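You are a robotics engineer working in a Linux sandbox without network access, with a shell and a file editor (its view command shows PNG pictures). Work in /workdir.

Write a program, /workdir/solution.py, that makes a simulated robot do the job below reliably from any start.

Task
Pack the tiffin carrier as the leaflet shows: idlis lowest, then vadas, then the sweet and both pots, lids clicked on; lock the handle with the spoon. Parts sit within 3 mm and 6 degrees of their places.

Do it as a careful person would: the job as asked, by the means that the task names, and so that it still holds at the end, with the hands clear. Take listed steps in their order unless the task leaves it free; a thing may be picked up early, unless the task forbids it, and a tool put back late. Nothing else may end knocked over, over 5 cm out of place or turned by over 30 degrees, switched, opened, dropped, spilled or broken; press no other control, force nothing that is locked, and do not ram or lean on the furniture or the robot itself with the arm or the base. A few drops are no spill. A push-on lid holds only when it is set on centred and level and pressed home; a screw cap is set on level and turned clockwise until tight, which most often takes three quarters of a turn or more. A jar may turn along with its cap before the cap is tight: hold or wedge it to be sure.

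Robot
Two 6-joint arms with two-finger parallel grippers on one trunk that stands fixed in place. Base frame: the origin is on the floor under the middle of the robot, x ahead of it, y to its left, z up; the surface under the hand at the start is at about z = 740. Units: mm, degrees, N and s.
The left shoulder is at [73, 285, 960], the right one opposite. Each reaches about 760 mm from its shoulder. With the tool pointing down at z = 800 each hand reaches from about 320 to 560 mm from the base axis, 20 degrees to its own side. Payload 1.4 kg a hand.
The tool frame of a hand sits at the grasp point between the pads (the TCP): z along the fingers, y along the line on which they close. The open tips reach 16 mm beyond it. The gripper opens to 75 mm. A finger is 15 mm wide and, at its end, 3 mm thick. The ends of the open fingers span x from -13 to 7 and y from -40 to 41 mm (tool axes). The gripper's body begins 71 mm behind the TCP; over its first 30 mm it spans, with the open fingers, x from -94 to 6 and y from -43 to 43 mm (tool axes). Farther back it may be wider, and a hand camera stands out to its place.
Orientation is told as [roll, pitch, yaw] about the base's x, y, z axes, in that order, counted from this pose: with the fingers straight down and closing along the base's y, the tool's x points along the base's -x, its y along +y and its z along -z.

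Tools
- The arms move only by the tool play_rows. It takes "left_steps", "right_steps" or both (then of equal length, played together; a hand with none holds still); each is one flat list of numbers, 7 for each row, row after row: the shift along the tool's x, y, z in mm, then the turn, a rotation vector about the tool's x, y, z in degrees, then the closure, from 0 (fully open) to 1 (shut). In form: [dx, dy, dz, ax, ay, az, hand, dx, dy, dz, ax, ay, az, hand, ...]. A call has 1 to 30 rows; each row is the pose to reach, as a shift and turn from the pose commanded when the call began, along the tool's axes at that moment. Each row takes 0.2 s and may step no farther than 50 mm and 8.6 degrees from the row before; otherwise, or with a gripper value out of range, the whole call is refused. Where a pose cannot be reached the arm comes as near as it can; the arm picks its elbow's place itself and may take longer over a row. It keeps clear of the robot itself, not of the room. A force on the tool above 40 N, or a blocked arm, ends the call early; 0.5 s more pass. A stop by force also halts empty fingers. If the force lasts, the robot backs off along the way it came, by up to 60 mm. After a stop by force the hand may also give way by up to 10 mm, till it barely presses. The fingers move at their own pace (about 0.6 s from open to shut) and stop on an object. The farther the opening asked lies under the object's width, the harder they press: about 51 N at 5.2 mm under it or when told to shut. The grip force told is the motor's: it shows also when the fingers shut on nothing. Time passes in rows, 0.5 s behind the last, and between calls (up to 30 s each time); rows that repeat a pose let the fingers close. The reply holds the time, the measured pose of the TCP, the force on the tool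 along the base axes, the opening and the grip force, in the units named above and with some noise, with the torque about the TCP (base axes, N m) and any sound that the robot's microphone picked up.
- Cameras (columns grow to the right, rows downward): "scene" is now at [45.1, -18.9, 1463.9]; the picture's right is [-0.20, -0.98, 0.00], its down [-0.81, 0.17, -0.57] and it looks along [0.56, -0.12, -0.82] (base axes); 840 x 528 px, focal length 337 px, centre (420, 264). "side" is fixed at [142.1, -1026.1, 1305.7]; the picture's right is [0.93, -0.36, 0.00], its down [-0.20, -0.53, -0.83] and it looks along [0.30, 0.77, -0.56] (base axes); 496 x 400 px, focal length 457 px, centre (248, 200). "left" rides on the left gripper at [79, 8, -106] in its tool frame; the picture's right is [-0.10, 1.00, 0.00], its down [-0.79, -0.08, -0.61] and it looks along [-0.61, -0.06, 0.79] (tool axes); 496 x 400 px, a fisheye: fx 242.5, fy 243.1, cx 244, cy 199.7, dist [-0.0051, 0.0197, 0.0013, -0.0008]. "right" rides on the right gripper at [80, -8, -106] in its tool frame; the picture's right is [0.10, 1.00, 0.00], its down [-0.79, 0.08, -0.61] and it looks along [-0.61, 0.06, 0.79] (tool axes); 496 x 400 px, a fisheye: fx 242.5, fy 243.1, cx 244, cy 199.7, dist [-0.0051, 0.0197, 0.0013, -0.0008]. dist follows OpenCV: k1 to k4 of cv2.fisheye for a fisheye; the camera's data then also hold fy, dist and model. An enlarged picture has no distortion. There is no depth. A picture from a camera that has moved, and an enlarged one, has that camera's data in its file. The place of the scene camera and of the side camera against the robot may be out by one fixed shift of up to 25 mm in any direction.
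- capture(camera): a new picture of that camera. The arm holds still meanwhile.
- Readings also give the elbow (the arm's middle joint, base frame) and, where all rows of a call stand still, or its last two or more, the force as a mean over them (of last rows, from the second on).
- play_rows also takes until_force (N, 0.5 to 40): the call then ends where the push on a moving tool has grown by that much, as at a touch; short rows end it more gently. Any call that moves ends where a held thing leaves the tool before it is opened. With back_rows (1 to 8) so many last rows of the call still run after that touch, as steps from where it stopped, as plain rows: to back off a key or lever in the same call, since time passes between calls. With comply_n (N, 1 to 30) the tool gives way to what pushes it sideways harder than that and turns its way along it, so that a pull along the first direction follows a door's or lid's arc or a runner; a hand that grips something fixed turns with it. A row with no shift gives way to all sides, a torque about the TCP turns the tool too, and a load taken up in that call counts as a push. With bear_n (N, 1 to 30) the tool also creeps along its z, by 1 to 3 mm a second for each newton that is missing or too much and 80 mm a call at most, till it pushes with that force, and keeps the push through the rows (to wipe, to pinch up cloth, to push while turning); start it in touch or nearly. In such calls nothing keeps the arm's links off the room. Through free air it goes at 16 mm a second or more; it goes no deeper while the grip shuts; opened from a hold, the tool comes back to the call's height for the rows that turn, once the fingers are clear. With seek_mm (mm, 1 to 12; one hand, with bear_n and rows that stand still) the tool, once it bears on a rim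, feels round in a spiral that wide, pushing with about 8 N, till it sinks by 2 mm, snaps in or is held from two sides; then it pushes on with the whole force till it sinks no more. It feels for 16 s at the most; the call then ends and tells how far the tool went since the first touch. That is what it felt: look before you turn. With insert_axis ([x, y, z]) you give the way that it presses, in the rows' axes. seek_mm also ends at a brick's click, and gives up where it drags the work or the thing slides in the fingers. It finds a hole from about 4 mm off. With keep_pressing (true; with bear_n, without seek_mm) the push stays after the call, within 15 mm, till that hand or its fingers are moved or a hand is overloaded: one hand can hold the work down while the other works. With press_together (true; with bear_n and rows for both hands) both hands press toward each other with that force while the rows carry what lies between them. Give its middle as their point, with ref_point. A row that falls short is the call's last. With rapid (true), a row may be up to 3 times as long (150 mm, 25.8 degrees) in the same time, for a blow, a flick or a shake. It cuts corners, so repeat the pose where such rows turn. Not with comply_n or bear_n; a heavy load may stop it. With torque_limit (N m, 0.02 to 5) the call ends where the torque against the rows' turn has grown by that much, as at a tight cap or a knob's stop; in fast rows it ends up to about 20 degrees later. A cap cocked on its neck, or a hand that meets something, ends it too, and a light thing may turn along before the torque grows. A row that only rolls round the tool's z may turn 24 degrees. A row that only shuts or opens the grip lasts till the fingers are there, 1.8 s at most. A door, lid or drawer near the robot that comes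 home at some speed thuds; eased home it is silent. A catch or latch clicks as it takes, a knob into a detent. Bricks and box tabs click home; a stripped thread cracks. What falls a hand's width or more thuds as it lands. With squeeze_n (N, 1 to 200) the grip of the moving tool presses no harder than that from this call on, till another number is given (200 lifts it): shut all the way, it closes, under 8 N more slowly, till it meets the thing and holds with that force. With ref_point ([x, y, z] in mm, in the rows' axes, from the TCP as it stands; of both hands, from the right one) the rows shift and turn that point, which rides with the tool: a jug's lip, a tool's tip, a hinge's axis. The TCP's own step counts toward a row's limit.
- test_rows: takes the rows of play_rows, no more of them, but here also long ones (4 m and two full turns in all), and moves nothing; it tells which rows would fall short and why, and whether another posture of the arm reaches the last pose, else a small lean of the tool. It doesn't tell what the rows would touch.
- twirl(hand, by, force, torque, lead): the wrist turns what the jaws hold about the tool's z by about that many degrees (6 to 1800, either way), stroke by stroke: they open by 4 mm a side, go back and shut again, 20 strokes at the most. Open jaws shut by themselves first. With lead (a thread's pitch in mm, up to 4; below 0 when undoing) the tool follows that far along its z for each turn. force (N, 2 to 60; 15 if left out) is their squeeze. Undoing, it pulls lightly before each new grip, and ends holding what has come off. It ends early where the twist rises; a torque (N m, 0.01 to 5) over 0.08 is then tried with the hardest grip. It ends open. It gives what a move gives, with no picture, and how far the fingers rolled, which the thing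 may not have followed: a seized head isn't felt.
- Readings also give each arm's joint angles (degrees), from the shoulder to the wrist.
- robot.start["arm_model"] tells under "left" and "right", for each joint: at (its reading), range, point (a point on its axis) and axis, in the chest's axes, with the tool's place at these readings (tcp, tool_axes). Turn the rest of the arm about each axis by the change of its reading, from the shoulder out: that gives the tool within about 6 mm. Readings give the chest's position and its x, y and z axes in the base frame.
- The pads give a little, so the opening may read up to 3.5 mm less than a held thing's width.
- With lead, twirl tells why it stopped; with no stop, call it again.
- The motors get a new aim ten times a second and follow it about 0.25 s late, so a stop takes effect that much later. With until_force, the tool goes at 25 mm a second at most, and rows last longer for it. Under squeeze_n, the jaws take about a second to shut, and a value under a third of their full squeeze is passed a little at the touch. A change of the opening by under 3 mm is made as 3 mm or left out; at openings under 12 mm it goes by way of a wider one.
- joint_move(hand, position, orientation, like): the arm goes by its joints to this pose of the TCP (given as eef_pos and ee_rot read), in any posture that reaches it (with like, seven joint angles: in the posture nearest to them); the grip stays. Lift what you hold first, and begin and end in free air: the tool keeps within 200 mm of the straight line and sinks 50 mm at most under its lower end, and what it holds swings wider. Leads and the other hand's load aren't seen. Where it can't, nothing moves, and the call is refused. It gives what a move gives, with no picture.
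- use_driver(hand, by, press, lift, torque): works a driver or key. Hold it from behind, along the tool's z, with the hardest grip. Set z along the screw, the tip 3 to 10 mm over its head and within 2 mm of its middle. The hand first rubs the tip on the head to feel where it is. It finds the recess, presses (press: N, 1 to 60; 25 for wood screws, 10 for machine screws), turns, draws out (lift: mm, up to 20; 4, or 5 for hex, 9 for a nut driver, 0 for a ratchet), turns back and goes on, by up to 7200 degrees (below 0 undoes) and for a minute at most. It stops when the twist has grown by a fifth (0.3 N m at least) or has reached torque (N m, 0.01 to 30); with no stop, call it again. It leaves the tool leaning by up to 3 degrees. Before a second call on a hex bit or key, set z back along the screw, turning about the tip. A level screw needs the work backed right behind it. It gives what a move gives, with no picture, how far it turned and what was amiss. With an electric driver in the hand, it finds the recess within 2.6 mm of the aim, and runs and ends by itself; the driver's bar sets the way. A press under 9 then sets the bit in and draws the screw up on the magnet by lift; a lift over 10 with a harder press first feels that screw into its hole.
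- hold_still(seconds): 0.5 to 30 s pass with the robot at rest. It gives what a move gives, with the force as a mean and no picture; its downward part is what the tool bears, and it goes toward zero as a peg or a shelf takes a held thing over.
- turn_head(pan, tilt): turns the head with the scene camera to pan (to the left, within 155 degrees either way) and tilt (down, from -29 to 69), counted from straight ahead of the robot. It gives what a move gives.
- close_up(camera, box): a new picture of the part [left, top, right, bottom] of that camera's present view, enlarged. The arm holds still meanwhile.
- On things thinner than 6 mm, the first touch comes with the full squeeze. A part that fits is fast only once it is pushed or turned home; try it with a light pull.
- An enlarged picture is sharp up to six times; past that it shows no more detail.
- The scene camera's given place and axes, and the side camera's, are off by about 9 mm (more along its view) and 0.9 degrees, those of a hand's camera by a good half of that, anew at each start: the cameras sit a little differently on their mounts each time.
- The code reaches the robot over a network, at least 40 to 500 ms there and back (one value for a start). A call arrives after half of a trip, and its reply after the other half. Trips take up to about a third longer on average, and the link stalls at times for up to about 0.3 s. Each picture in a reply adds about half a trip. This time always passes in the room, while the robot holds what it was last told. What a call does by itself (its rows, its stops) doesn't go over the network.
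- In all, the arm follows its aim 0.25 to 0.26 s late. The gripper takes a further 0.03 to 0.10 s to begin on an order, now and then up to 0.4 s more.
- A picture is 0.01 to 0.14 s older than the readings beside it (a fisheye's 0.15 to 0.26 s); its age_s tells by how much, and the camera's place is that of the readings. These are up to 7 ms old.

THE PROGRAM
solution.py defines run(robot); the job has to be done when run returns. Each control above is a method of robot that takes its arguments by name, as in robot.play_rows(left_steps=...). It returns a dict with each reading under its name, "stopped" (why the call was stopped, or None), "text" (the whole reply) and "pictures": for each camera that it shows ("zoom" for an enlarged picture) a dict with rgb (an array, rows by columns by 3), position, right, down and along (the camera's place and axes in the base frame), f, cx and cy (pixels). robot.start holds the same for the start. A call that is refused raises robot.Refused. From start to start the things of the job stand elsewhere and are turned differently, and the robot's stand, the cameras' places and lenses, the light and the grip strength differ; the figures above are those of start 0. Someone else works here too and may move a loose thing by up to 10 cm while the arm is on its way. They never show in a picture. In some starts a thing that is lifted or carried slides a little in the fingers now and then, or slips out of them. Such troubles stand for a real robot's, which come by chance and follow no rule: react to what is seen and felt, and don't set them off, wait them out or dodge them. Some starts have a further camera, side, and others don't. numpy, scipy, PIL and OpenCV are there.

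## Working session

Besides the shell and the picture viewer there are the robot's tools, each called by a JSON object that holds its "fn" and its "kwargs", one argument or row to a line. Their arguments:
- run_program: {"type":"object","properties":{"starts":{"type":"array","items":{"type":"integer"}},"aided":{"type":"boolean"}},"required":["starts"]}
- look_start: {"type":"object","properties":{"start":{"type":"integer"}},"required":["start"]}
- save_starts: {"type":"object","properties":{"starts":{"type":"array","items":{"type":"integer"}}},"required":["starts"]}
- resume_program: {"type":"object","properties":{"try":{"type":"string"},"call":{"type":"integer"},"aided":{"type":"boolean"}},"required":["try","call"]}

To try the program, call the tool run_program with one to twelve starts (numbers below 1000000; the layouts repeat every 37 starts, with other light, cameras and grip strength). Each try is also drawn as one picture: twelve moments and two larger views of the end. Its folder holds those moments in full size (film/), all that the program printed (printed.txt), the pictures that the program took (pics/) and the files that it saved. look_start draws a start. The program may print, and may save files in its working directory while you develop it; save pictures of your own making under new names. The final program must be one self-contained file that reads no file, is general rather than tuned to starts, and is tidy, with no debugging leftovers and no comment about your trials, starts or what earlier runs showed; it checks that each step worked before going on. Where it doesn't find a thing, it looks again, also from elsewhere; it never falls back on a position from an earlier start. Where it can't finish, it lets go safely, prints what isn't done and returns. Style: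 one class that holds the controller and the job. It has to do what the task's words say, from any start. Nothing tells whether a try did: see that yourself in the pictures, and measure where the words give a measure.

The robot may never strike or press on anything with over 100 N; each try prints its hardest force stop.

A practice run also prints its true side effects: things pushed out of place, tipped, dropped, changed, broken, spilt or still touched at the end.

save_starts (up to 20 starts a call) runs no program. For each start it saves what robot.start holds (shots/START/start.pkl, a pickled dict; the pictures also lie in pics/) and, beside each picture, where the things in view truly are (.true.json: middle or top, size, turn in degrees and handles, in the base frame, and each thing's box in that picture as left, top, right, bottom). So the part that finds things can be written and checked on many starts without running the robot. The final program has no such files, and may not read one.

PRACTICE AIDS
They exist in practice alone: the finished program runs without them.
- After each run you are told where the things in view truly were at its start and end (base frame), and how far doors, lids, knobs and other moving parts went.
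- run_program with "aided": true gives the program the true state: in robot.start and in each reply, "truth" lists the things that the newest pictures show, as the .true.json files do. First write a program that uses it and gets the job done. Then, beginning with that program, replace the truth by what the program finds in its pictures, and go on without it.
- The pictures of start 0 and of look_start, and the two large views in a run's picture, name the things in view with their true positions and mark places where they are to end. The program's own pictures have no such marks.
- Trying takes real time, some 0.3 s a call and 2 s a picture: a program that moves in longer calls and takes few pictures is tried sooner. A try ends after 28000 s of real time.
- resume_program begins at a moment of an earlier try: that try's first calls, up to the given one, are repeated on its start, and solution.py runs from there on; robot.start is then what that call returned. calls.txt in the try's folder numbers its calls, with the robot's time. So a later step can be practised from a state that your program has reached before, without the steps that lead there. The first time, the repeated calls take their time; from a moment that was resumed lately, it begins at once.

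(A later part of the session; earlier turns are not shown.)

```bash
cd /workdir; sed -n 1,330p src/j_job.py
```

```text
    # ------------------------------------------------------------ the job: frame and tins

    def choose(self, kind):
        """The thing that the present step is about: the nearest one of its kind, and the same on a new attempt."""
        if self.current is None:
            self.current = min(self.loose(kind), key=lambda thing: np.linalg.norm(thing.position - self.frame.position))
        return self.current

    def in_way(self, spaces):
        """How far each thing is from being in the way of the work at the frame's place."""
        (centre, radius), (side, side_radius) = self.keep_free()
        return {thing: min(space(centre)[0] - radius, space(side)[0] - side_radius if thing.shape.height > 26 else self.FREE)
                for thing, space in spaces.items()}

    def spaces(self):
        return {thing: self.view.space([thing], edge=False) for thing in self.things if thing is not self.frame}

    def choose_frame_place(self):
        """Where both arms can work on the frame, with few things in the way."""
        duties = [("left", grip(BACK + [0, 0, height], (2, 13), 90, 30)) for height in (20, 130)]
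        duties += [("right", grip(np.array([20, -53, 262]), (-8, -7), 200, 30))]
        duties += [("right", grip(FRONT_RIGHT + [0, 0, 160], (0, 10), 150, 12))]
        duties += [("right", grip(np.array([x, 0, SPOON_SEAT]), (4, 14), 180, 38)) for x in (75, 230)]
        spaces, edge, options = self.spaces(), self.view.space([]), []
        for x, y, yaw in product(range(350, 511, 10), range(-160, 101, 10), (-12, 0, 12, 24, 34)):
            spot = self.frame_place = pose((x, y, TABLE), yaw=heading([x, y] - SHOULDER["left"][:2]) - 90 + yaw)
            if edge(spot[:3, 3])[0] < 80:
                continue
            gaps = self.in_way(spaces)
            in_way = [thing for thing, gap in gaps.items() if gap < 12]
            if any(not thing.shape.grips or thing.kind in ("idli", "vada") for thing in in_way):
                continue
            margin = min(joint_margin(self.joints(hand, spot @ T)) for hand, T in duties)
            room = min(gap for gap in gaps.values() if gap >= 12)
            if margin > 5 and self.clearance("right", spot @ duties[-1][1], 14, np.zeros((0, 3))) > 20:
                options.append((0.7 * min(margin, 24) + 0.2 * min(room, 40) - 5 * len(in_way) - 0.1 * abs(yaw), spot))
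        if not options:
            raise Trouble("no place for the frame within reach of both arms")
        self.frame_place = max(options, key=lambda option: option[0])[1]

    def set_up_frame(self):
        self.choose_frame_place()
        spot = self.frame_place
        for _ in range(10):
            gaps = self.in_way(self.spaces())
            thing = min((thing for thing in gaps if thing.shape.grips), key=gaps.get)
            if gaps[thing] < 9:
                self.move_aside(thing)
                continue
            hand, turned = self.fetch(self.frame, lambda: spot, 30)
            self.put_on_table(hand, spot @ turned)
            if self.frame_is_set_up():
                return
        raise Trouble("could not set the frame in its place")

    def frame_is_set_up(self):
        """Counts the empty frame's axes like those of its place; returns whether it stands there."""
        if self.frame.pose[:3, 0] @ self.frame_place[:3, 0] < 0:
            self.world.rename(self.frame, pose(yaw=180))
        return strayed(self.frame.pose, self.frame_place) < 10

    def approach(self, hand, goal, watch):
        """Travels toward a pose, and looks before it would enter a tight place."""
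        self.travel(hand, goal(), enter=False)
        if self.miss(hand, goal()) > 18:
            watch()

    def lower(self, hand, place, stages, watch):
        """Leads a load toward its place in stages, lining it up anew at each; returns False if it is held up.

        A stage is how far from the place it lies, along the frame's axes, and how closely it has to be met.
        After the first there is no room for large corrections.
        """
        for i, (offset, within) in enumerate(stages):
            goal = lambda: shifted(self.tool_for(hand, place()), self.frame.pose[:3, :3] @ offset)
            if self.miss(hand, goal()) > 5 and not self.feel(hand, goal()):
                return False
            for _ in range(3):
                self.world.loosen(self.held[hand], [0.3] * 6)
                watch()
                miss = self.miss(hand, goal())
                if i and miss > 8:
                    return False
                self.reach(hand, goal(), within, step=3)
                if miss < within + 2:
                    break
        return True

    def insert(self, hand, place, stages, watch):
        """Leads a load through its stages, anew from above if it is held up."""
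        load = self.held[hand]
        for _ in range(3):
            if self.lower(hand, place, stages, watch):
                return
            self.lift_clear(hand)
            self.nudged()
            self.world.loosen(load, [2] * 6)
            self.look_at_load(hand)
            poses = [shifted(self.tool_for(hand, place()), self.frame.pose[:3, :3] @ offset) for offset, _ in stages]
            if self.room_along(hand, poses + [self.tool_for(hand, place())], self.arms[hand].gap, self.things_skin()) < 1:
                break
        raise Trouble(f"the {load.kind} does not go to its place")

    def seat(self, hand, place, depth=5.0):
        """Sets the load down from just above its place; returns how far above that it came to rest."""
        goal = self.tool_for(hand, place)
        self.glide(hand, raised(goal, -depth), step=1.5)
        self.note("seat", self.arms[hand].position - goal[:3, 3])
        return self.arms[hand].position[2] - goal[2, 3]

    def nudged(self):
        """Allows for the frame having slid a little under a touch."""
        self.world.loosen(self.frame, [1.2, 1.2, 0, 0, 0, 0.8])

    def watcher(self, cameras, things, centre, half):
        """A function that measures things from these cameras round a point of the frame; the first must be seen."""
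        def watch():
            seen = [thing for camera in cameras for thing in self.look(camera, things, moved(self.frame.pose, centre), half)]
            if things[0] not in seen:
                raise Trouble(f"the {things[0].kind} is not where it was")
        return watch

    def leave_on_frame(self, hand, turned, rise, extra):
        """Lets go of a part of the carrier, which from now on goes with the frame."""
        thing = self.held[hand]
        self.release(hand, rise, extra)
        self.world.attach(thing, self.frame)
        self.world.rename(thing, turned)
        self.world.loosen(thing, [1, 1, 2, 1.5, 1.5, 1])
        self.nudged()

    def confirm_seat(self, thing, seen, height):
        """Checks that a part was seen lying level in the middle of the frame at this height."""
        off = to_vector(pose(-height * UP) @ thing.local)
        self.note(thing.kind, "off", off)
        if thing not in seen or np.abs(off[:3]).max() > 2.8 or lean(thing.local) > 2.5:
            raise Trouble(f"the {thing.kind} is not seated")
        self.rest_on(thing, self.frame, height)

    def stack_tin(self, level):
        if not self.tins and not self.frame_is_set_up():
            self.set_up_frame()
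        tin, frame = self.choose("tin"), self.frame
        floor = BASE_FLOOR + level * TIN_PITCH
        over = UPRIGHT_TOP - floor
        upright_grips = [grip for grip in tin.shape.grips if lean(grip) > 147]
        hand, turned = self.fetch(tin, lambda: raised(frame.pose, floor), over + 20, grips=upright_grips)
        place = lambda: raised(frame.pose, floor) @ turned
        aside = 32 * np.sign((turned @ inverse(tin.local))[1, 3])

        def watch():
            if frame not in self.look(hand, [tin, frame] + self.tins[-1:], moved(tin.pose, 10 * UP), 105) and \
                    tin.position[2] > TABLE + UPRIGHT_TOP and not self.look_at("scene", frame):
                raise Trouble("the frame is not where it was")

        # The tin's lower edge goes down beside the uprights' tops, where it cannot catch on them.
        stages = [((0, aside, over + 16), 2), ((0, aside, over - 16), 2), ((0, 0, over - 16), 1.5), ((0, 0, 10), 1.2)]
        self.travel(hand, self.tool_for(hand, frame.pose @ pose((0, aside, floor + over + 18)) @ turned))
        self.insert(hand, place, stages, watch)
        self.seat(hand, place())
        self.leave_on_frame(hand, turned, 50, 14)
        self.confirm_seat(tin, self.inspect(hand, tin, [frame]), floor)
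        self.disregarded |= set(self.contents() if self.tins else ())
        self.tins.append(tin)

    def inspect(self, hand, top, others):
        """Looks down on the topmost part and on other things; returns those that were found."""
        centre = moved(top.pose, 0.5 * top.shape.height * UP)
        azimuth = heading(centre - SHOULDER[hand])
        self.travel(hand, self.viewpoint(hand, centre, [aimed(azimuth, tilt)[:, 2] for tilt in (6, 16, 26)], (180, 220, 260)))
        return self.look(hand, [top] + others, centre, 85)

    # ------------------------------------------------------------ the job: what goes into the tins

    def contents(self):
        return [thing for thing in self.things if thing.parent is self.tins[-1]]

    def set_in(self, thing, support, spot, hands=HANDS):
        """Sets a thing down in the topmost tin, at a spot of that tin or of a pot in it; returns the hand."""
        tin = self.tins[-1]
        over = tin.position[2] + TIN_HEIGHT - moved(support.pose, spot)[2]
        hand, turned = self.fetch(thing, lambda: support.pose @ pose(spot), over + 15, hands)
        place = lambda: support.pose @ pose(spot) @ turned
        watch = self.watcher([hand], [tin, thing] + self.contents(), tin.local[:3, 3] + 45 * UP, 85)
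        # A thing whose place is close to the wall passes the rim a little farther in.
        outward = moved(inverse(self.frame.pose), place()[:3, 3]) * [1, 1, 0]
        inward = -unit(outward) * np.clip(np.linalg.norm(outward) + thing.shape.width / 2 - 50, 0, 3.2)
        self.approach(hand, lambda: raised(self.tool_for(hand, place()), over + 10), watch)
        self.insert(hand, place, [(inward + (over + 10) * UP, 1.3), (inward + 18 * UP, 1.3)], watch)
        self.reach(hand, raised(self.tool_for(hand, place()), 7), 0.7, step=3)
        self.seat(hand, place(), 3.5)
        self.release(hand, over + 8, 4.5)
        self.world.attach(thing, tin)
        self.world.loosen(thing, [1.5, 1.5, 2, 3, 3, 1])
        if support is tin:
            self.rest_on(thing, tin, TIN_FLOOR)
        self.nudged()
        return hand

    def check_tin(self, hand, thing):
        """Measures all that lies in the topmost tin; this thing must be among it."""
        for piece in self.contents():
            self.world.loosen(piece, [1, 1, 0, 0, 0, 0])
        others = [thing] + [piece for piece in self.contents() if piece is not thing]
        if thing not in self.inspect(hand, self.tins[-1], others):
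            self.fallen = hand, thing
            raise Trouble(f"the {thing.kind} does not lie in the tin as it should")

    def fork(self, cake, way, R, lift):
        """The pose in which both fingertips touch a cake, and by how many degrees the way lies within their V."""
        tips, across, rings = FORK @ R.T, np.cross(UP, way), cake.shape.bodies[0][0][::40]
        rise = lift - tips[..., 2].min()
        radii = np.interp(tips[..., 2] + rise, rings[:, 2], rings[:, 0], right=0)
        offsets = np.arange(-16, 16.1, 0.25)
        chords = radii ** 2 - (tips @ across - offsets[:, None, None]) ** 2
        ahead = np.where(chords > 0, tips @ way + np.sqrt(np.abs(chords)), -self.FREE).max(2)
        i = 2 + np.abs(ahead[2:-2, 0] - ahead[2:-2, 1]).argmin()
        slopes = np.arctan(ahead[i + 2] - ahead[i - 2]) / DEG
        T = pose(cake.position - ahead[i].max() * way - offsets[i] * across + rise * UP, R)
        return T, min(slopes.max(), -slopes.min())

    def plan_push(self, cake, aim):
        """The stroke that brings a cake nearest to its aim with room for the hand: way, tool axes and height."""
        points, best = self.things_skin([cake], cake.position), (-20.0, None)
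        for off in (0, 12, -12, 25, -25, 40, -40, 55, -55):
            way, length = along(heading(aim) + off), np.linalg.norm(aim) * np.cos(off * DEG)
            cost = 0.25 * abs(off)
            for yaw, tilt, side, lift in product((0, 8, -8, 16, -16), (30, 36, 42, 47), (0, 6, -6, 12, -12, 17, -17), (10, 13)):
                R = aimed(heading(-way) + yaw, tilt, side)
                if cost > 8 - best[0] or joint_margin(self.joints("left", pose(cake.position, R))) < 2:
                    continue
                T, within = self.fork(cake, way, R, lift)
                bonus = 0.25 * min(within - 10, 0) - cost
                if within > 3:
                    stroke = [shifted(T, way * length), shifted(T, -3 * way), raised(T, 25), raised(T, 55)]
                    room = self.room_along("left", stroke, FORK_GAP, points, floor=max(best[0] - bonus, 1.5))
                    if room > max(best[0] - bonus, 1.5):
                        best = min(room, 8) + bonus, (way, R, lift)
        self.note("push", aim, best[0], *([heading(best[1][0]) - heading(aim), to_polar(pose(cake.position, best[1][1]))[4:],
                                          heading(-best[1][1][:, 0]) - heading(-best[1][0])] if best[1] else []))
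        return best[1]

    def push(self, cake, spot, allowance):
        """Slides a cake toward a spot of its tin with the two left fingertips, which are led by an allowance.

        Returns how far the cake ends from where they should have brought it, or None if there is no room.
        """
        hand, arm, tin = "left", self.arms["left"], self.tins[-1]
        aim = lambda: (moved(tin.pose, spot) - cake.position) * [1, 1, 0]
        plan = self.plan_push(cake, aim())
        if plan is None:
            return None
        way, R, lift = plan
        touch = lambda: shifted(self.fork(cake, way, R, lift)[0], -tin.pose[:3, :3] @ allowance)
        start = lambda height: raised(shifted(touch(), -3.5 * way), height)
        watch = self.watcher([hand], [tin, cake], tin.local[:3, 3] + 40 * UP, 85)
        self.set_gap(hand, FORK_GAP, squeeze_n=200)
        self.approach(hand, partial(start, 50), watch)
        for height in (50, 18):
            if not self.feel(hand, start(height)):
                raise Trouble(f"something is in the way of the fingers beside the {cake.kind}")
            watch()
        self.reach(hand, start(18), 1.5)
        self.reach(hand, start(0), 0.8, step=3)
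        first, stroke = touch(), aim() if abs(wrap(heading(aim()) - heading(way))) < 10 else way * (aim() @ way)
        end = command = shifted(first, stroke - 0.3 * way)
        for _ in range(4):
            self.glide(hand, command, step=1.5)
            short = (end[:3, 3] - arm.position) * [1, 1, 0.5]
            if np.linalg.norm(short[:2]) < 0.5 or short @ way < -0.2:
                break
            command = shifted(command, 0.8 * np.clip(short, -2, 2))
        went = (arm.position - first[:3, 3]) * [1, 1, 0]
        self.note("pushed", went - stroke, self.reply["left_wrist_force"])
        self.play(hand, [raised(shifted(end, -back * way), height) for back, height in (
            (2, 0), (4, 1), (5, 4), (5, 9), (5, 16), (5, 26), (5, 38), (5, 50))])
        return self.check_slide(hand, cake, went)

    def check_slide(self, hand, piece, way):
        """Measures a piece that was to slide this way; returns how far it lies from there."""
        self.world.rename(piece, pose(inverse(piece.pose)[:3, :3] @ way))
        self.world.loosen(piece, np.array([1, 1, 0, 0, 0, 0]) * (1.5 + 0.07 * np.linalg.norm(way)))
        self.nudged()
        expected = piece.local[:3, 3].copy()
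        self.check_tin(hand, piece)
        self.note("slide error", self.off(piece, expected))
        return self.off(piece, expected)

    def touch_top(self, piece, stroke, hands):
        """Brings shut fingers just over a piece, where they have room for a stroke; returns the hand and its pose on it."""
        tin, points = self.tins[-1], self.things_skin([piece], piece.position)
        touch = lambda *way: grip(piece.position + piece.shape.height * UP, FINGERTIP, *way)
        best = (-self.FREE, 0, None, None)

        def improved(hand, way):
            T, cost = touch(*way), 0.06 * np.abs(way[1:]).sum()
            poses = [shifted(T, stroke - 3 * UP), raised(T, -3), shifted(T, stroke + 40 * UP), raised(T, 40)]
            room = min(self.room_along(hand, poses, 0, points, floor=max(best[0] + cost, -1)), 10)
            return (room - cost, room, hand, way) if room > max(best[0] + cost, -1) else best

        for hand, *way in product(hands, range(0, 360, 15), (0, 8, 16, 24, 32), (0, 11, -11, 20, -20)):
            best = improved(hand, np.array(way, float))
        for scale, step in product((1, 1, 0.5) if best[2] else (), product((-6, 0, 6), (-4, 0, 4), (-3, 0, 3))):
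            best = improved(best[2], best[3] + scale * np.array(step))
        _, room, hand, way = best
        if room < 1.5:
            raise Trouble(f"no room for the fingers on the {piece.kind}")
        self.note("touch", hand, room, way)
        self.make_way(hand)
        self.set_gap(hand, 0, squeeze_n=30)
        self.travel(hand, raised(touch(*way), 45))
        self.watcher([hand], [tin, piece], tin.local[:3, 3] + 45 * UP, 85)()
        if self.reach(hand, raised(touch(*way), 5), 1.0) > 4:
            raise Trouble(f"something is in the way of the fingers over the {piece.kind}")
        return hand, touch(*way)

    def lift_off(self, hand, command):
        """Takes the push off the fingers and draws them up from where they are."""
        here = self.arms[hand].pose
        self.play(hand, [blend(command, here, share) for share in (0.3, 0.6, 0.8, 1)] + [raised(here, up) for up in (3, 8, 16, 28, 45)])
        self.nudged()

    def drag(self, piece, spot, hands=HANDS):
        """Slides a piece to a spot of its tin under a light touch of the shut fingers."""
        aim = lambda: (moved(self.tins[-1].pose, spot) - piece.position) * [1, 1, 0]
        hand, touch = self.touch_top(piece, aim(), hands)
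        arm, stroke, command = self.arms[hand], aim(), raised(touch, -self.LIGHT)
        self.glide(hand, command, step=1.5)
        start, onward = arm.position, stroke
```

```bash
cd /workdir; sed -n 331,642p src/j_job.py
```

```text
        self.note("touched", start - touch[:3, 3], self.reply[hand + "_wrist_force"])
        for _ in range(5):
            shares = np.linspace(0, 1, 2 + int(np.linalg.norm(onward) / 1.5))[1:]
            self.play(hand, [shifted(command, share * onward) for share in shares])
            command, short = shifted(command, onward), (start + stroke - arm.position) * [1, 1, 0]
            self.note("dragged", stroke, short, arm.position[2] - touch[2, 3], self.reply[hand + "_wrist_force"])
            if np.linalg.norm(short) < 0.5:
                break
            onward = np.clip(0.9 * short, -3, 3)
        went = (arm.position - start) * [1, 1, 0]
        self.lift_off(hand, command)
        self.check_slide(hand, piece, went)

    def off(self, piece, spot):
        """How far a piece lies beside its spot."""
        return (piece.local[:3, 3] - spot) * [1, 1, 0]

    def drag_home(self, piece, spot, hands=HANDS):
        for attempt in range(7):
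            self.note(piece.kind, "off", self.off(piece, spot))
            if np.linalg.norm(self.off(piece, spot)) < 1.4 + 0.15 * attempt:
                return
            self.drag(piece, spot, hands)
        raise Trouble(f"the {piece.kind} is not at its place")

    def put_cake(self, kind, spot, start):
        """Beside the front spots the fingers have no room round a cake: it is set down at start and pushed on.

        It cannot be pushed back from the wall, so the long push stops short of the spot.
        """
        cake, tin, allowance = self.choose(kind), self.tins[-1], np.zeros(3)
        before = spot + [-1.6 * np.sign(spot[0]), 7, 0]
        self.check_tin("left" if cake.parent is tin else self.set_in(cake, tin, start, ["left"]), cake)
        for attempt in range(9):
            self.note(kind, "off", self.off(cake, spot), allowance)
            distance = np.linalg.norm(self.off(cake, spot))
            if distance < 1.4 + 0.15 * attempt:
                return
            error = self.push(cake, before if distance > 12 else spot, allowance)
            if error is not None:
                allowance = np.clip(allowance + (0.3 if distance > 12 else 0.65) * error, -2.5, 2.5)
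            elif distance < 2.5:
                return
            else:
                self.drag(cake, spot, ["left"])
        raise Trouble(f"the {kind} is not at its place")

    def put_in(self, kind, spot, hands=HANDS):
        """Sets a piece at its spot of the topmost tin, and anew as long as it lies off that."""
        piece, tin, allowance = self.choose(kind), self.tins[-1], 0.025 * spot * [1, 1, 0]
        for attempt in range(5):
            placed = attempt or piece.parent is not tin
            self.check_tin(self.set_in(piece, tin, spot - allowance, hands) if placed else hands[0], piece)
            off = self.off(piece, spot)
            self.note(kind, "off", off)
            if np.linalg.norm(off) < 1.7 + 0.25 * attempt:
                return
            allowance = np.clip(allowance + 0.5 * off * bool(placed), -2, 2)
        raise Trouble(f"the {kind} is not at its place")

    def press(self, cap):
        """Presses a pot's lid straight down with the shut fingers, till it snaps or the push is too hard."""
        hand, touch = self.touch_top(cap, np.zeros(3), HANDS)
        arm, command = self.arms[hand], raised(touch, -3)
        self.glide(hand, command, step=1.5)
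        start, rest = arm.position, np.array(self.reply[hand + "_wrist_force"]) * [0.5, 0.5, 0]
        for _ in range(18):
            force = self.reply[hand + "_wrist_force"] - rest
            self.note("press", arm.position - touch[:3, 3], command[:3, 3] - touch[:3, 3], force)
            if self.snapped or force[2] > 31:
                break
            command = shifted(command, np.r_[np.clip(0.6 * (force + start - arm.position)[:2], -3, 3), -4.5])
            self.play(hand, [command] * 2)
        self.lift_off(hand, command)
        self.world.loosen(cap, [1.5, 1.5, 3, 2, 2, 0])
        return hand

    def cap_pot(self, spot):
        cap, tin = self.choose("cap"), self.tins[-1]
        pot = min((thing for thing in self.things if thing.kind == "pot"),
                  key=lambda pot: np.linalg.norm(pot.position - moved(tin.pose, spot)))
        for _ in range(3):
            if pot.parent is cap:
                break
            self.snapped = False
            self.check_tin(self.set_in(cap, pot, (CAP_SEAT + 2) * UP), cap)
            self.note("cap on pot", to_vector(inverse(pot.pose) @ cap.pose))
            hand = self.press(cap)
            if self.snapped:
                self.rest_on(cap, tin, TIN_FLOOR + CAP_SEAT)
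                self.world.put(pot, pose(-CAP_SEAT * UP), np.full(6, 0.1), cap)
            self.check_tin(hand, cap)
        if pot.parent is not cap:
            raise Trouble("a pot's lid does not click on")
        self.drag_home(cap, spot)

    # ------------------------------------------------------------ the job: closing the carrier

    def put_lid(self):
        """The lid only just fits between the uprights: it goes down beside them and slides in."""
        lid, frame = self.choose("lid"), self.frame
        over = UPRIGHT_TOP - LID_SEAT
        hand, turned = self.fetch(lid, lambda: raised(frame.pose, LID_SEAT), over + 15)
        place = lambda: raised(frame.pose, LID_SEAT) @ turned
        aside = 30 * np.sign(moved(inverse(frame.pose), SHOULDER[hand])[1])
        watch = self.watcher([hand, "scene"], [frame, self.tins[-1], lid], (LID_SEAT + 25) * UP, 100)
        self.travel(hand, self.tool_for(hand, frame.pose @ pose((0, aside, UPRIGHT_TOP + 15)) @ turned))
        self.insert(hand, place, [((0, aside, over + 12), 1.5), ((0, aside, 18), 1.0), ((0, 0, 14), 0.7)], watch)
        self.seat(hand, place())
        self.leave_on_frame(hand, pose(), 45, 12)
        self.confirm_seat(lid, self.inspect(hand, lid, [frame]), LID_SEAT)
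        self.disregarded |= set(self.contents())

    def watch_from_side(self, busy):
        """Sets the left camera where it sees the near upright's top from the side, clear of the right hand's poses."""
        centre = moved(self.frame.pose, [UPRIGHT_X - 15, 0, SPOON_SEAT])
        ways = [self.frame.pose[:3, :3] @ aimed(yaw, tilt)[:, 2] for yaw in (90, 75) for tilt in (52, 62)]
        avoid = np.vstack([moved(T, GRIPPER_SKIN) for T in busy])
        self.travel("left", self.viewpoint("left", centre, ways, (200, 240, 280), avoid))

    def wiggle_down(self, hand, touch):
        """Works the handle's slots over the uprights' tops, which they meet at this pose; returns whether it sank."""
        across = self.frame.pose[:3, 0]
        for swings in ([0, 0, 0], [2, -2, 3, -3, 4, -4, 0]):
            self.play(hand, [raised(shifted(touch, swing * across), -min(2 + 2.5 * i, 7)) for i, swing in enumerate(swings)])
            self.note("wiggle", self.arms[hand].position - touch[:3, 3], self.reply[hand + "_wrist_force"])
            if self.arms[hand].position[2] < touch[2, 3] - 4.5:
                return True
        return False

    def put_handle(self):
        handle, frame = self.choose("handle"), self.frame
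        over = UPRIGHT_TOP - HANDLE_SEAT
        hand, turned = self.fetch(handle, lambda: raised(frame.pose, HANDLE_SEAT), over + 15, ("right",))
        place = lambda: raised(frame.pose, HANDLE_SEAT) @ turned
        self.travel(hand, raised(self.tool_for(hand, place()), over + 15))
        self.watch_from_side([self.tool_for(hand, place())])
        watch = self.watcher([hand, "left"], [frame, handle], [20, 0, UPRIGHT_TOP - 10], 100)
        for _ in range(4):
            self.insert(hand, place, [((over + 10) * UP, 1.2), ((over + 3) * UP, 0.5)], watch)
            if self.wiggle_down(hand, raised(self.tool_for(hand, place()), over)):
                break
            self.lift_clear(hand)
            self.nudged()
            self.world.loosen(handle, [2] * 6)
        else:
            raise Trouble("the handle does not go over the uprights")
        self.insert(hand, place, [(7 * UP, 1.5)], watch)
        self.seat(hand, place())
        self.leave_on_frame(hand, turned, 40, 14)
        centre = moved(frame.pose, HANDLE_SEAT * UP)
        self.confirm_seat(handle, self.look("left", [frame, handle], centre, 100) + self.look(hand, [frame, handle]), HANDLE_SEAT)

    def spoon_at(self, tip, rise=0.0):
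        """The spoon's pose on its way through the uprights, by the place of its tip along the frame."""
        return self.frame.pose @ pose((tip + SPOON_TIP, 0, SPOON_SEAT + rise), yaw=180)

    def thread_spoon(self):
        """Takes the spoon by its neck and threads it through both uprights, as far as the fingers let it."""
        spoon, frame, hand = self.choose("spoon"), self.frame, "right"
        neck = [grip(np.array([SPOON_NECK + 8, 0, 3]), (4.5, 13.5), 0, tilt) for tilt in (34, 38)]
        self.fetch(spoon, lambda: self.spoon_at(UPRIGHT_X + 20), 20, (hand,), neck)
        self.travel(hand, self.tool_for(hand, self.spoon_at(UPRIGHT_X + 22, 8)))
        self.watch_from_side([self.tool_for(hand, self.spoon_at(tip)) for tip in (-70, 0, 80)])
        # Each stop lies just before or just behind something that the tip has to pass.
        stops = ((UPRIGHT_X + 16, 3), (UPRIGHT_X + 5, 1.2), (UPRIGHT_X - 8, 1.2), (34, 1), (-34, 1), (-UPRIGHT_X + 7, 1), (-UPRIGHT_X - 7, 1))
        for tip, rise in stops:
            watch = self.watcher(["left", "scene"], [frame, spoon], [(tip + UPRIGHT_X) / 2 + 15, 0, SPOON_SEAT - 10], 125)
            before = frame.position
            if not self.lower(hand, partial(self.spoon_at, tip), [(rise * UP, 0.6)], watch):
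                raise Trouble("the spoon does not go through the uprights")
            self.note("spoon", to_vector(inverse(self.spoon_at(tip)) @ spoon.pose), frame.position - before)
        self.leave_on_frame(hand, pose(), 30, 10)

    def push_spoon_home(self):
        spoon, hand = next(thing for thing in self.things if thing.kind == "spoon"), "right"
        bowl = lambda: spoon.pose @ grip(np.array([-75, 0, 4]), (1, 9), 0, 36)
        watch = self.watcher(["left", "scene"], [spoon, self.frame], [40, 0, SPOON_SEAT - 10], 125)
        for _ in range(4):
            self.world.loosen(spoon, [1.5, 0.5, 0.5, 1, 0.5, 0.5])
            watch()
            short = spoon.local[0, 3] - SPOON_HOME
            self.note("spoon", to_vector(inverse(self.spoon_at(SPOON_HOME - SPOON_TIP)) @ spoon.pose))
            if abs(short) < 1.3:
                return
            self.set_gap(hand, 44)
            self.reach(hand, raised(bowl(), 25), 1.5)
            self.reach(hand, bowl(), 0.7, step=4)
            self.set_gap(hand, 0, squeeze_n=12)
            end = shifted(self.arms[hand].pose, -short * self.frame.pose[:3, 0])
            self.reach(hand, end, 0.6, step=1.5)
            self.set_gap(hand, 44)
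            self.glide(hand, raised(end, 30))
            self.world.rename(spoon, pose((short, 0, 0)))
            self.nudged()
        raise Trouble("the spoon is not pushed home")

    # ------------------------------------------------------------ the job as a whole

    def note(self, *words):
        pass

    def get_ready(self):
        for hand in HANDS:
            self.park(hand)
        self.find_all()

    def steps(self):
        """The job in the leaflet's order: what each step is called, and the step."""
        steps = [("finding the parts", self.get_ready),
                 ("checking the hands", lambda: [self.calibrate(hand) for hand in HANDS]),
                 ("the frame", self.set_up_frame)]
        for level, kind in enumerate(("idli", "vada")):
            steps += [(f"the tin for the {kind}s", partial(self.stack_tin, level)),
                      (f"the first {kind}", partial(self.put_cake, kind, FRONT_LEFT, np.array([-13, 12, TIN_FLOOR]))),
                      (f"the second {kind}", partial(self.put_cake, kind, FRONT_RIGHT, np.array([14.5, 15.5, TIN_FLOOR]))),
                      (f"the third {kind}", partial(self.put_in, kind, BACK, ["left"]))]
        return steps + [
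            ("the top tin", partial(self.stack_tin, 2)),
            ("the sweet", partial(self.put_in, "laddoo", BACK)),
            ("the first pot", partial(self.put_in, "pot", FRONT_LEFT)),
            ("the second pot", partial(self.put_in, "pot", FRONT_RIGHT)),
            ("the first pot's lid", partial(self.cap_pot, FRONT_LEFT)),
            ("the second pot's lid", partial(self.cap_pot, FRONT_RIGHT)),
            ("the carrier's lid", self.put_lid),
            ("the handle", self.put_handle),
            ("threading the spoon", self.thread_spoon),
            ("pushing the spoon home", self.push_spoon_home),
            ("clearing the hands", lambda: [self.park(hand) for hand in HANDS[::-1]])]

    def empty_hand(self, hand):
        """Draws a hand up from where it works and puts its load, if it has one, on a free spot of the table."""
        thing = self.held[hand]
        if self.arms[hand].position[2] < TABLE + 240:
            self.lift_clear(hand)
        if thing is not None:
            self.make_way(hand)
            holding = lambda grip: [SimpleNamespace(hand=hand, grip=grip, take_room=self.FREE)]
            level = self.way_to_table(thing, holding(inverse(thing.local)))
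            way = level or self.way_to_table(thing, holding(self.grips[hand]))
            if way is None:
                raise Trouble(f"no free spot for the {thing.kind}")
            place = way.place
            if not level:
                # It has swung round in the fingers too far to be set down level.
                place = place @ self.grips[hand] @ thing.local
                place = raised(place, max(TABLE + 2 - moved(place, thing.shape.skin)[:, 2].min(), 2))
            self.put_on_table(hand, place)

    def find_fallen(self):
        """Looks for a thing that got away: in the topmost tin if it was over that, else on the table."""
        hand, thing = self.fallen
        if self.tins and np.linalg.norm((thing.position - self.frame.position)[:2]) < 70:
            top = self.tins[-1]
            spot = moved(inverse(top.pose), thing.position) * [1, 1, 0]
            heights = {"tin": [TIN_PITCH], "lid": [TIN_PITCH], "handle": [HANDLE_SEAT - top.local[2, 3]], "spoon": []}
            for height in heights.get(thing.kind, [TIN_FLOOR, TIN_FLOOR + 20]):
                yaw = heading((inverse(top.pose) @ thing.pose)[:, 0])
                self.world.put(thing, pose(spot + height * UP, yaw=yaw), [12, 12, 5, 6, 6, 5], top)
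                if thing in self.inspect(hand, top, [thing]):
                    self.world.attach(thing, top if thing.shape.radius < 50 else self.frame)
                    self.fallen = None
                    return
        self.world.attach(thing, None)
        self.find_again(thing)
        self.fallen = None

    def recover(self):
        """Gets both hands empty and clear, and finds out anew where things are."""
        for hand in HANDS:
            self.empty_hand(hand)
        if self.tins:
            self.find_stack()
        if self.fallen:
            self.find_fallen()
        if self.frame:
            self.survey([kind for kind, shape in SHAPES.items() if shape.grips and self.loose(kind)
                         and not (self.tins and kind == "frame")])

    def attempt(self, name, step):
        """Does a step, anew if it goes wrong; returns whether it is done."""
        self.current = None
        for tries in range(self.TRIES):
            try:
                if tries:
                    self.recover()
                step()
                return True
            except (Trouble, self.robot.Refused) as trouble:
                print(f"{name}: {trouble}")
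        return False

    def give_up(self):
        for hand in HANDS:
            for move in (self.empty_hand, self.park):
                try:
                    move(hand)
                except (Trouble, self.robot.Refused) as trouble:
                    print(f"clearing the {hand} hand: {trouble}")

    def pack(self):
        steps = self.steps()
        for done, (name, step) in enumerate(steps):
            if not self.attempt(name, step):
                self.give_up()
                print("Not done: " + ", ".join(name for name, _ in steps[done:]))
                return
        print("The tiffin carrier is packed and locked.")


def run(robot):
    TiffinPacker(robot).pack()
```

```bash
cd /workdir; sed -n 296,320p src/g_control.py; cat src/c_parts.py
```

```text
                shut = next((pair for pair in legs if not is_open(*pair)), None)
                if shut is None:
                    return [T for pair in legs for T in leg(*pair)]
                blocked.append(shut)
        return None

    def travel(self, hand, goal, enter=True):
        """Goes to a pose by a way that keeps the hand and its load clear of everything.

        Tight places are left and entered slowly and in a straight line; without enter it stops before that.
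        """
        arm, load, room = self.arms[hand], self.held[hand], self.room_for(hand)
        out, into = self.way_out(hand, arm.pose, room), self.way_out(hand, goal, room)[::-1]

        def lowest(T):
            return min(T[2, 3] - 15, np.inf if load is None else (T @ load.local)[2, 3]) - TABLE

        def is_clear(share, T):
            away = np.linalg.norm(ends[:, :3] - T[:3, 3], axis=1)
            return (lowest(T) > share * min(62, (ends[:, 4] - 3 + 0.4 * away).min())
                    and room(T) > share * min(22, (0.7 * ends[:, 3] + 0.1 * away).min()))

        ends = np.array([np.r_[T[:3, 3], room(T), lowest(T)] for T in (out[-1], into[0])])
        for share in (1, 0.6, 0.3):
            middle = self.route(hand, (out[-1], into[0]), partial(is_clear, share))


# ---------------------------------------------------------------- the parts of the carrier and the things round it

TABLE = 740.0
TIN_HEIGHT, TIN_PITCH, TIN_FLOOR, BASE_FLOOR = 52.0, 46.0, 6.0, 4.0
UPRIGHT_X, UPRIGHT_TOP = 61.0, 186.0
CAP_SEAT, LID_SEAT, HANDLE_SEAT, SPOON_SEAT = 22.7, 142.0, 166.0, 168.5
SOFT = 6.0  # newtons that food may be squeezed with
SPOON_HOME, SPOON_TIP, SPOON_NECK = 18.6, 97.0, -53.0
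# Places in a tin, whose x runs from upright to upright.
BACK, FRONT_LEFT, FRONT_RIGHT = np.array([[0, 30, TIN_FLOOR], [-26, -15, TIN_FLOOR], [26, -15, TIN_FLOOR]])


def marked(colour, height, *patches, yaws=(0,), ignored=(), inland=12):
    """What a thing shows from above: patches of a colour at a height, to be tried at these turns."""
    return SimpleNamespace(colour=colour, height=height, patches=patches, yaws=yaws, ignored=ignored, inland=inland)


def part(solids, mark, count=1, period=0, edges=(), bodies=(), skin=None, grips=(), width=0.0, opening=0.0,
         least_gap=None, squeeze=40.0, growth=0.35, off_tone=0.0, pinch=None):
    """period: degrees after which it looks the same (0: round). width, opening and squeeze belong to its grips."""
    corners = np.vstack(solids)
    if pinch is not None:
        grips = [pinch.grip(tilt, side, 0) for tilt in (0, 10, 18, 26, 32, 38, 44, 50, 54)
                 for side in range(-pinch.side, pinch.side + 1, 4)]
    skin = np.vstack([skin_of(solid) for solid in solids]) if skin is None else skin
    return SimpleNamespace(
        planes=np.array([planes_of(solid) for solid in solids]), mark=mark, count=count, period=period,
        edges=np.vstack(list(edges) + [np.zeros((0, 16))]), bodies=bodies, skin=skin, grips=list(grips),
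        width=width, least_gap=width - 7 if least_gap is None else least_gap, opening=opening,
        squeeze=squeeze, growth=growth, off_tone=off_tone, pinch=pinch, height=corners[:, 2].max(),
        radius=np.hypot(*corners[:, :2].T).max(), breadth=corners[:, 1].max(),
        spun=period and len(mark.yaws) == 1,
        footprint=corners[ConvexHull(corners[:, :2]).vertices] * [1, 1, 0])


def grip(point, pad, yaw, tilt, side=0.0):
    """The tool's pose that brings the pads' point (x, z) to a point of a part."""
    R = aimed(yaw, tilt, side)
    return pose(point - R @ [pad[0], 0, pad[1]], R)


def pinched(height, pad, play, side=0):
    """How a round thing is held: at a height, by a point of the pads give or take, and how far askew at most."""
    return SimpleNamespace(play=play, side=side,
                           grip=lambda tilt, askew, off: grip(height * UP, (pad[0] + off, pad[1]), 0, tilt, askew))


def frame_shape():
    inner, outer, half, head, shoulder = UPRIGHT_X - 1.35, UPRIGHT_X + 1.35, 8.6, 4.9, 179.4
    upright = np.vstack([box((inner, outer), (-half, half), (8, shoulder)), box((inner, outer), (-head, head), (UPRIGHT_TOP,))])
    top = [face(rectangle(inner, outer, -head, head, UPRIGHT_TOP), skip=[0, 2], weight=3)]
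    for sign, x in ((-1, inner), (1, outer)):
        slope = [[inner, sign * head, UPRIGHT_TOP], [outer, sign * head, UPRIGHT_TOP],
                 [outer, sign * half, shoulder], [inner, sign * half, shoulder]]
        eye = [[x, -5.1, 170.7], [x, 5.1, 170.7], [x, 5.1, 177.1], [x, -5.1, 177.1]]
        top += [face(slope, EITHER, unit([0, sign * (UPRIGHT_TOP - shoulder), half - head]), skip=[0, 2], weight=2),
                face(eye, EITHER, np.array([sign, 0, 0]), weight=2)]
    return part(both_ends([upright]) + [lathe([(62, 0), (62, 2)], 20)], marked("steel", 4, circle(61, 0)), period=180,
                edges=[face(circle(62.6, 3.6))] + both_ends(top), bodies=[(b, EITHER, 0.4) for b in both_ends([upright])],
                skin=np.vstack([skin_of(b) for b in both_ends([upright])] + [circle(62.6, 4, 60)]),
                grips=[grip(np.array([UPRIGHT_X, 0, 165]), (-3, 2), yaw, tilt)
                       for yaw in (90, -90, 0, 180) for tilt in (0, 15, 30, 42, 54)],
                width=17, least_gap=-1, opening=42)


def tin_shape():
    lugs = both_ends([box((57, 67), (y - 1.5, y + 1.5), (30, 43)) for y in (-11.35, 11.35)])
    tops = both_ends([face(rectangle(60, 67.2, y - 1.6, y + 1.6, 43), skip=[3], weight=2) for y in (-11.35, 11.35)])
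    rings = [circle(56.7, z, 110 if z > 50 else 60) for z in (TIN_HEIGHT, 45, 38, 30, 22, 15, 8)]
    return part(wall(56.5, 57, 0, 50) + [lathe([(56, 0), (56, TIN_FLOOR - 1.5)], 20)], marked("steel", TIN_HEIGHT, circle(56, 0)),
                count=3, period=180, edges=tops + [face(circle(55.6, 51.7, 60), hole=True, weight=0.6)],
                bodies=[(lathe([(57.75, 49.6), (57.45, TIN_HEIGHT)]), BRIGHT, 1)], off_tone=0.35,
                skin=np.vstack(rings + [skin_of(lug, 6) for lug in lugs]),
                grips=[grip(57 * along(at) + TIN_HEIGHT * UP, (-8, -7), at + way, tilt)
                       for at in (40, 55, 70, 80, 90, 100, 110, 125, 140) for way in (90, -90)
                       for tilt in (0, 12, 22, 32, 42, 52, 60)],
                width=3, least_gap=-1, opening=26)


def handle_shape():
    bar = lathe([(6.1, -45.7), (7.1, -44.2), (7.1, 44.2), (6.1, 45.7)], 16)[:, ::-1] + 42 * UP
    slot = face(rectangle(UPRIGHT_X - 2.5, UPRIGHT_X + 2.5, -9.4, 9.4, 4.6), hole=True, weight=2)
    return part([box((-69, 69), (-13.7, 13.7), (0, 3)), lathe([(7, -46), (7, 46)], 12)[:, ::-1] + 42 * UP],
                marked("black", 42, rectangle(-44, 44, -6, 6, 0), yaws=range(0, 180, 5)), period=180,
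                edges=[face(rectangle(-69.1, 69.1, -13.8, 13.8, 4.6))] + both_ends([slot]), bodies=[(bar, DARK, 0.7)],
                grips=[grip(42 * UP, (-2, 5), 0, tilt, side) for tilt in (0, 10, 20, 30, 40) for side in (0, -15, 15)],
                width=14, opening=40)


def spoon_shape():
    stem = np.array([[SPOON_NECK, -4.1], [91, -4.1], [SPOON_TIP, -2], [SPOON_TIP, 2], [91, 4.1], [SPOON_NECK, 4.1]])
    bowl = np.vstack([circle(15 * np.cos(a), 5.9 + 1.7 * np.sin(a), 32, (-74.8, 0), 22 / 15) for a in (-0.8, 0, 0.8)])
    return part([box((SPOON_NECK, SPOON_TIP), (-4, 4), (3, 5)), np.vstack([circle(14, z, 16, (-75, 0), 1.5) for z in (2, 5)])],
                marked("steel", 16, np.c_[stem, np.zeros(6)], circle(14, 0, 16, (-75, 0), 1.5), yaws=range(0, 360, 5)),
                period=360,
                edges=[face(np.c_[stem, np.full(6, 5.4)], skip=[5])], bodies=[(bowl, BRIGHT, 0.7)],
                grips=[grip(np.array([-25, 0, 3.5]), (1, 13), yaw, tilt) for yaw in (0, 180) for tilt in (0, 10, 20, 30)],
                width=8, opening=30)


def cake_shape(radius, height, shoulder, colour, tone, off_tone):
    return part([lathe([(radius - 3, 3), (radius - 3, height - 4)], 16)], marked(colour, height / 2, circle(radius - 3, 0)),
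                count=3, bodies=[(lathe(cushion(radius, height, shoulder)), tone, 1)],
                skin=lathe(cushion(radius, height, shoulder)[4::2], 32),
                pinch=pinched(11, (1.5, 12.5), 1.5, 8), width=47.2, opening=64, squeeze=SOFT, growth=0.4, off_tone=off_tone)


def leaflet_shape():
    sheet = np.vstack([box((0, 8), (-215, 215), (0,)), box((150, 200), (-215, 215), (0, 265))])
    foot = marked("steel", 0, rectangle(0, 50, -213, 213, 0), yaws=range(-60, 61, 4),
                  ignored=[rectangle(40, 90, -250, 250, 0)], inland=60)
    return part([sheet], foot, period=360, skin=skin_of(sheet, 14))


SHAPES = {
    "frame": frame_shape(), "tin": tin_shape(), "handle": handle_shape(), "spoon": spoon_shape(),
    "idli": cake_shape(23.8, 23, 0.54, "steel", BRIGHT, 0.85), "vada": cake_shape(23.8, 21, 0.48, "fried", BROWN, 0.5),
    "lid": part([lathe([(57, 0), (57, 6)], 20), lathe([(10, 6), (10, 23)], 12)], marked("steel", 8, circle(57, 0)),
                edges=[face(circle(58.3, 7.5)), face(circle(11.1, 23.7, 16), EITHER)],
                skin=np.vstack([circle(r, 7.5, int(r * 1.4)) for r in (58, 45, 32, 20)] + [lathe([(11, 15), (11, 24)], 16)]),
                pinch=pinched(16.5, (1, 11), 0), width=22, opening=48),
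    "pot": part([lathe([(20, 0), (20, 28)], 16)], marked("chutney", 26, circle(16, 0)), count=2,
                edges=[face(circle(21.3, 29.9)), face(circle(20, 29.9), GREY, hole=True)], growth=0.2, off_tone=0.7,
                bodies=[(lathe([(20.2, 0), (21, 1), (21, 28)]), EITHER, 0.6)], skin=lathe([(21, 10), (21, 20), (21, 30)], 32),
                pinch=pinched(23, (0, 10), 4.5), width=42, opening=60, squeeze=12),
    "cap": part([lathe([(22, 0), (22, 9)], 16)], marked("blue", 8, circle(21, 0)), count=2,
                bodies=[(lathe([(23.7, 0), (23.7, 9.7), (22.9, 10.5)]), BLUE, 1)],
                skin=np.vstack([lathe([(23.3, 1), (23.3, 10)], 32), circle(12, 10, 12)]),
                pinch=pinched(5.5, (1.5, 13), 3), width=46, opening=64, squeeze=8),
    "laddoo": part([lathe([(19, 3), (19, 27)], 16)], marked("orange", 26, circle(16, 0)),
                   bodies=[(lathe([(19.5, 14.5), (19.9, 19), (19.2, 25.5), (14.7, 30.5), (8, 35.5)]), YELLOW, 1),
                           (lathe([(17.5, 0), (23, 15.5)]), RED, 0.7)], off_tone=0.9,
                   skin=lathe([(21, 6), (23.5, 16), (19.5, 25), (10, 35)], 32),
                   pinch=pinched(16, (1, 10.5), 2.5), width=46.8, opening=64, squeeze=SOFT),
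    "tray": part([box((-88, 88), (-130, 130), (0, 2))], marked("green", 8, rectangle(-86, 86, -128, 128, 0), yaws=range(0, 180, 5)),
                 period=180,
                 skin=np.vstack([skin_of(box(xs, ys, (10, 11)), 8) for xs, ys in (
                     ((-88, -84), (-130, 130)), ((84, 88), (-130, 130)), ((-88, 88), (-130, -126)), ((-88, 88), (126, 130)))])),
    "rest": part([box((-62, 62), (-17, 17), (0, 5))], None, count=0),
    "leaflet": leaflet_shape(),
}
# Where shut fingers are laid on a thing to pull it: so far ahead of its middle and so high, their tips so far beyond
# that point, and aimed so far below it.
PULLS = {"tin": (51, TIN_HEIGHT, 15, 0), "lid": (38, 7.5, 0, 14), "frame": (30, 4, 0, 14), "cap": (4, 10.5, 0, 12),
         "pot": (-20, 30, 7, 8), "laddoo": (-7, 35.5, 6, 8)}
```

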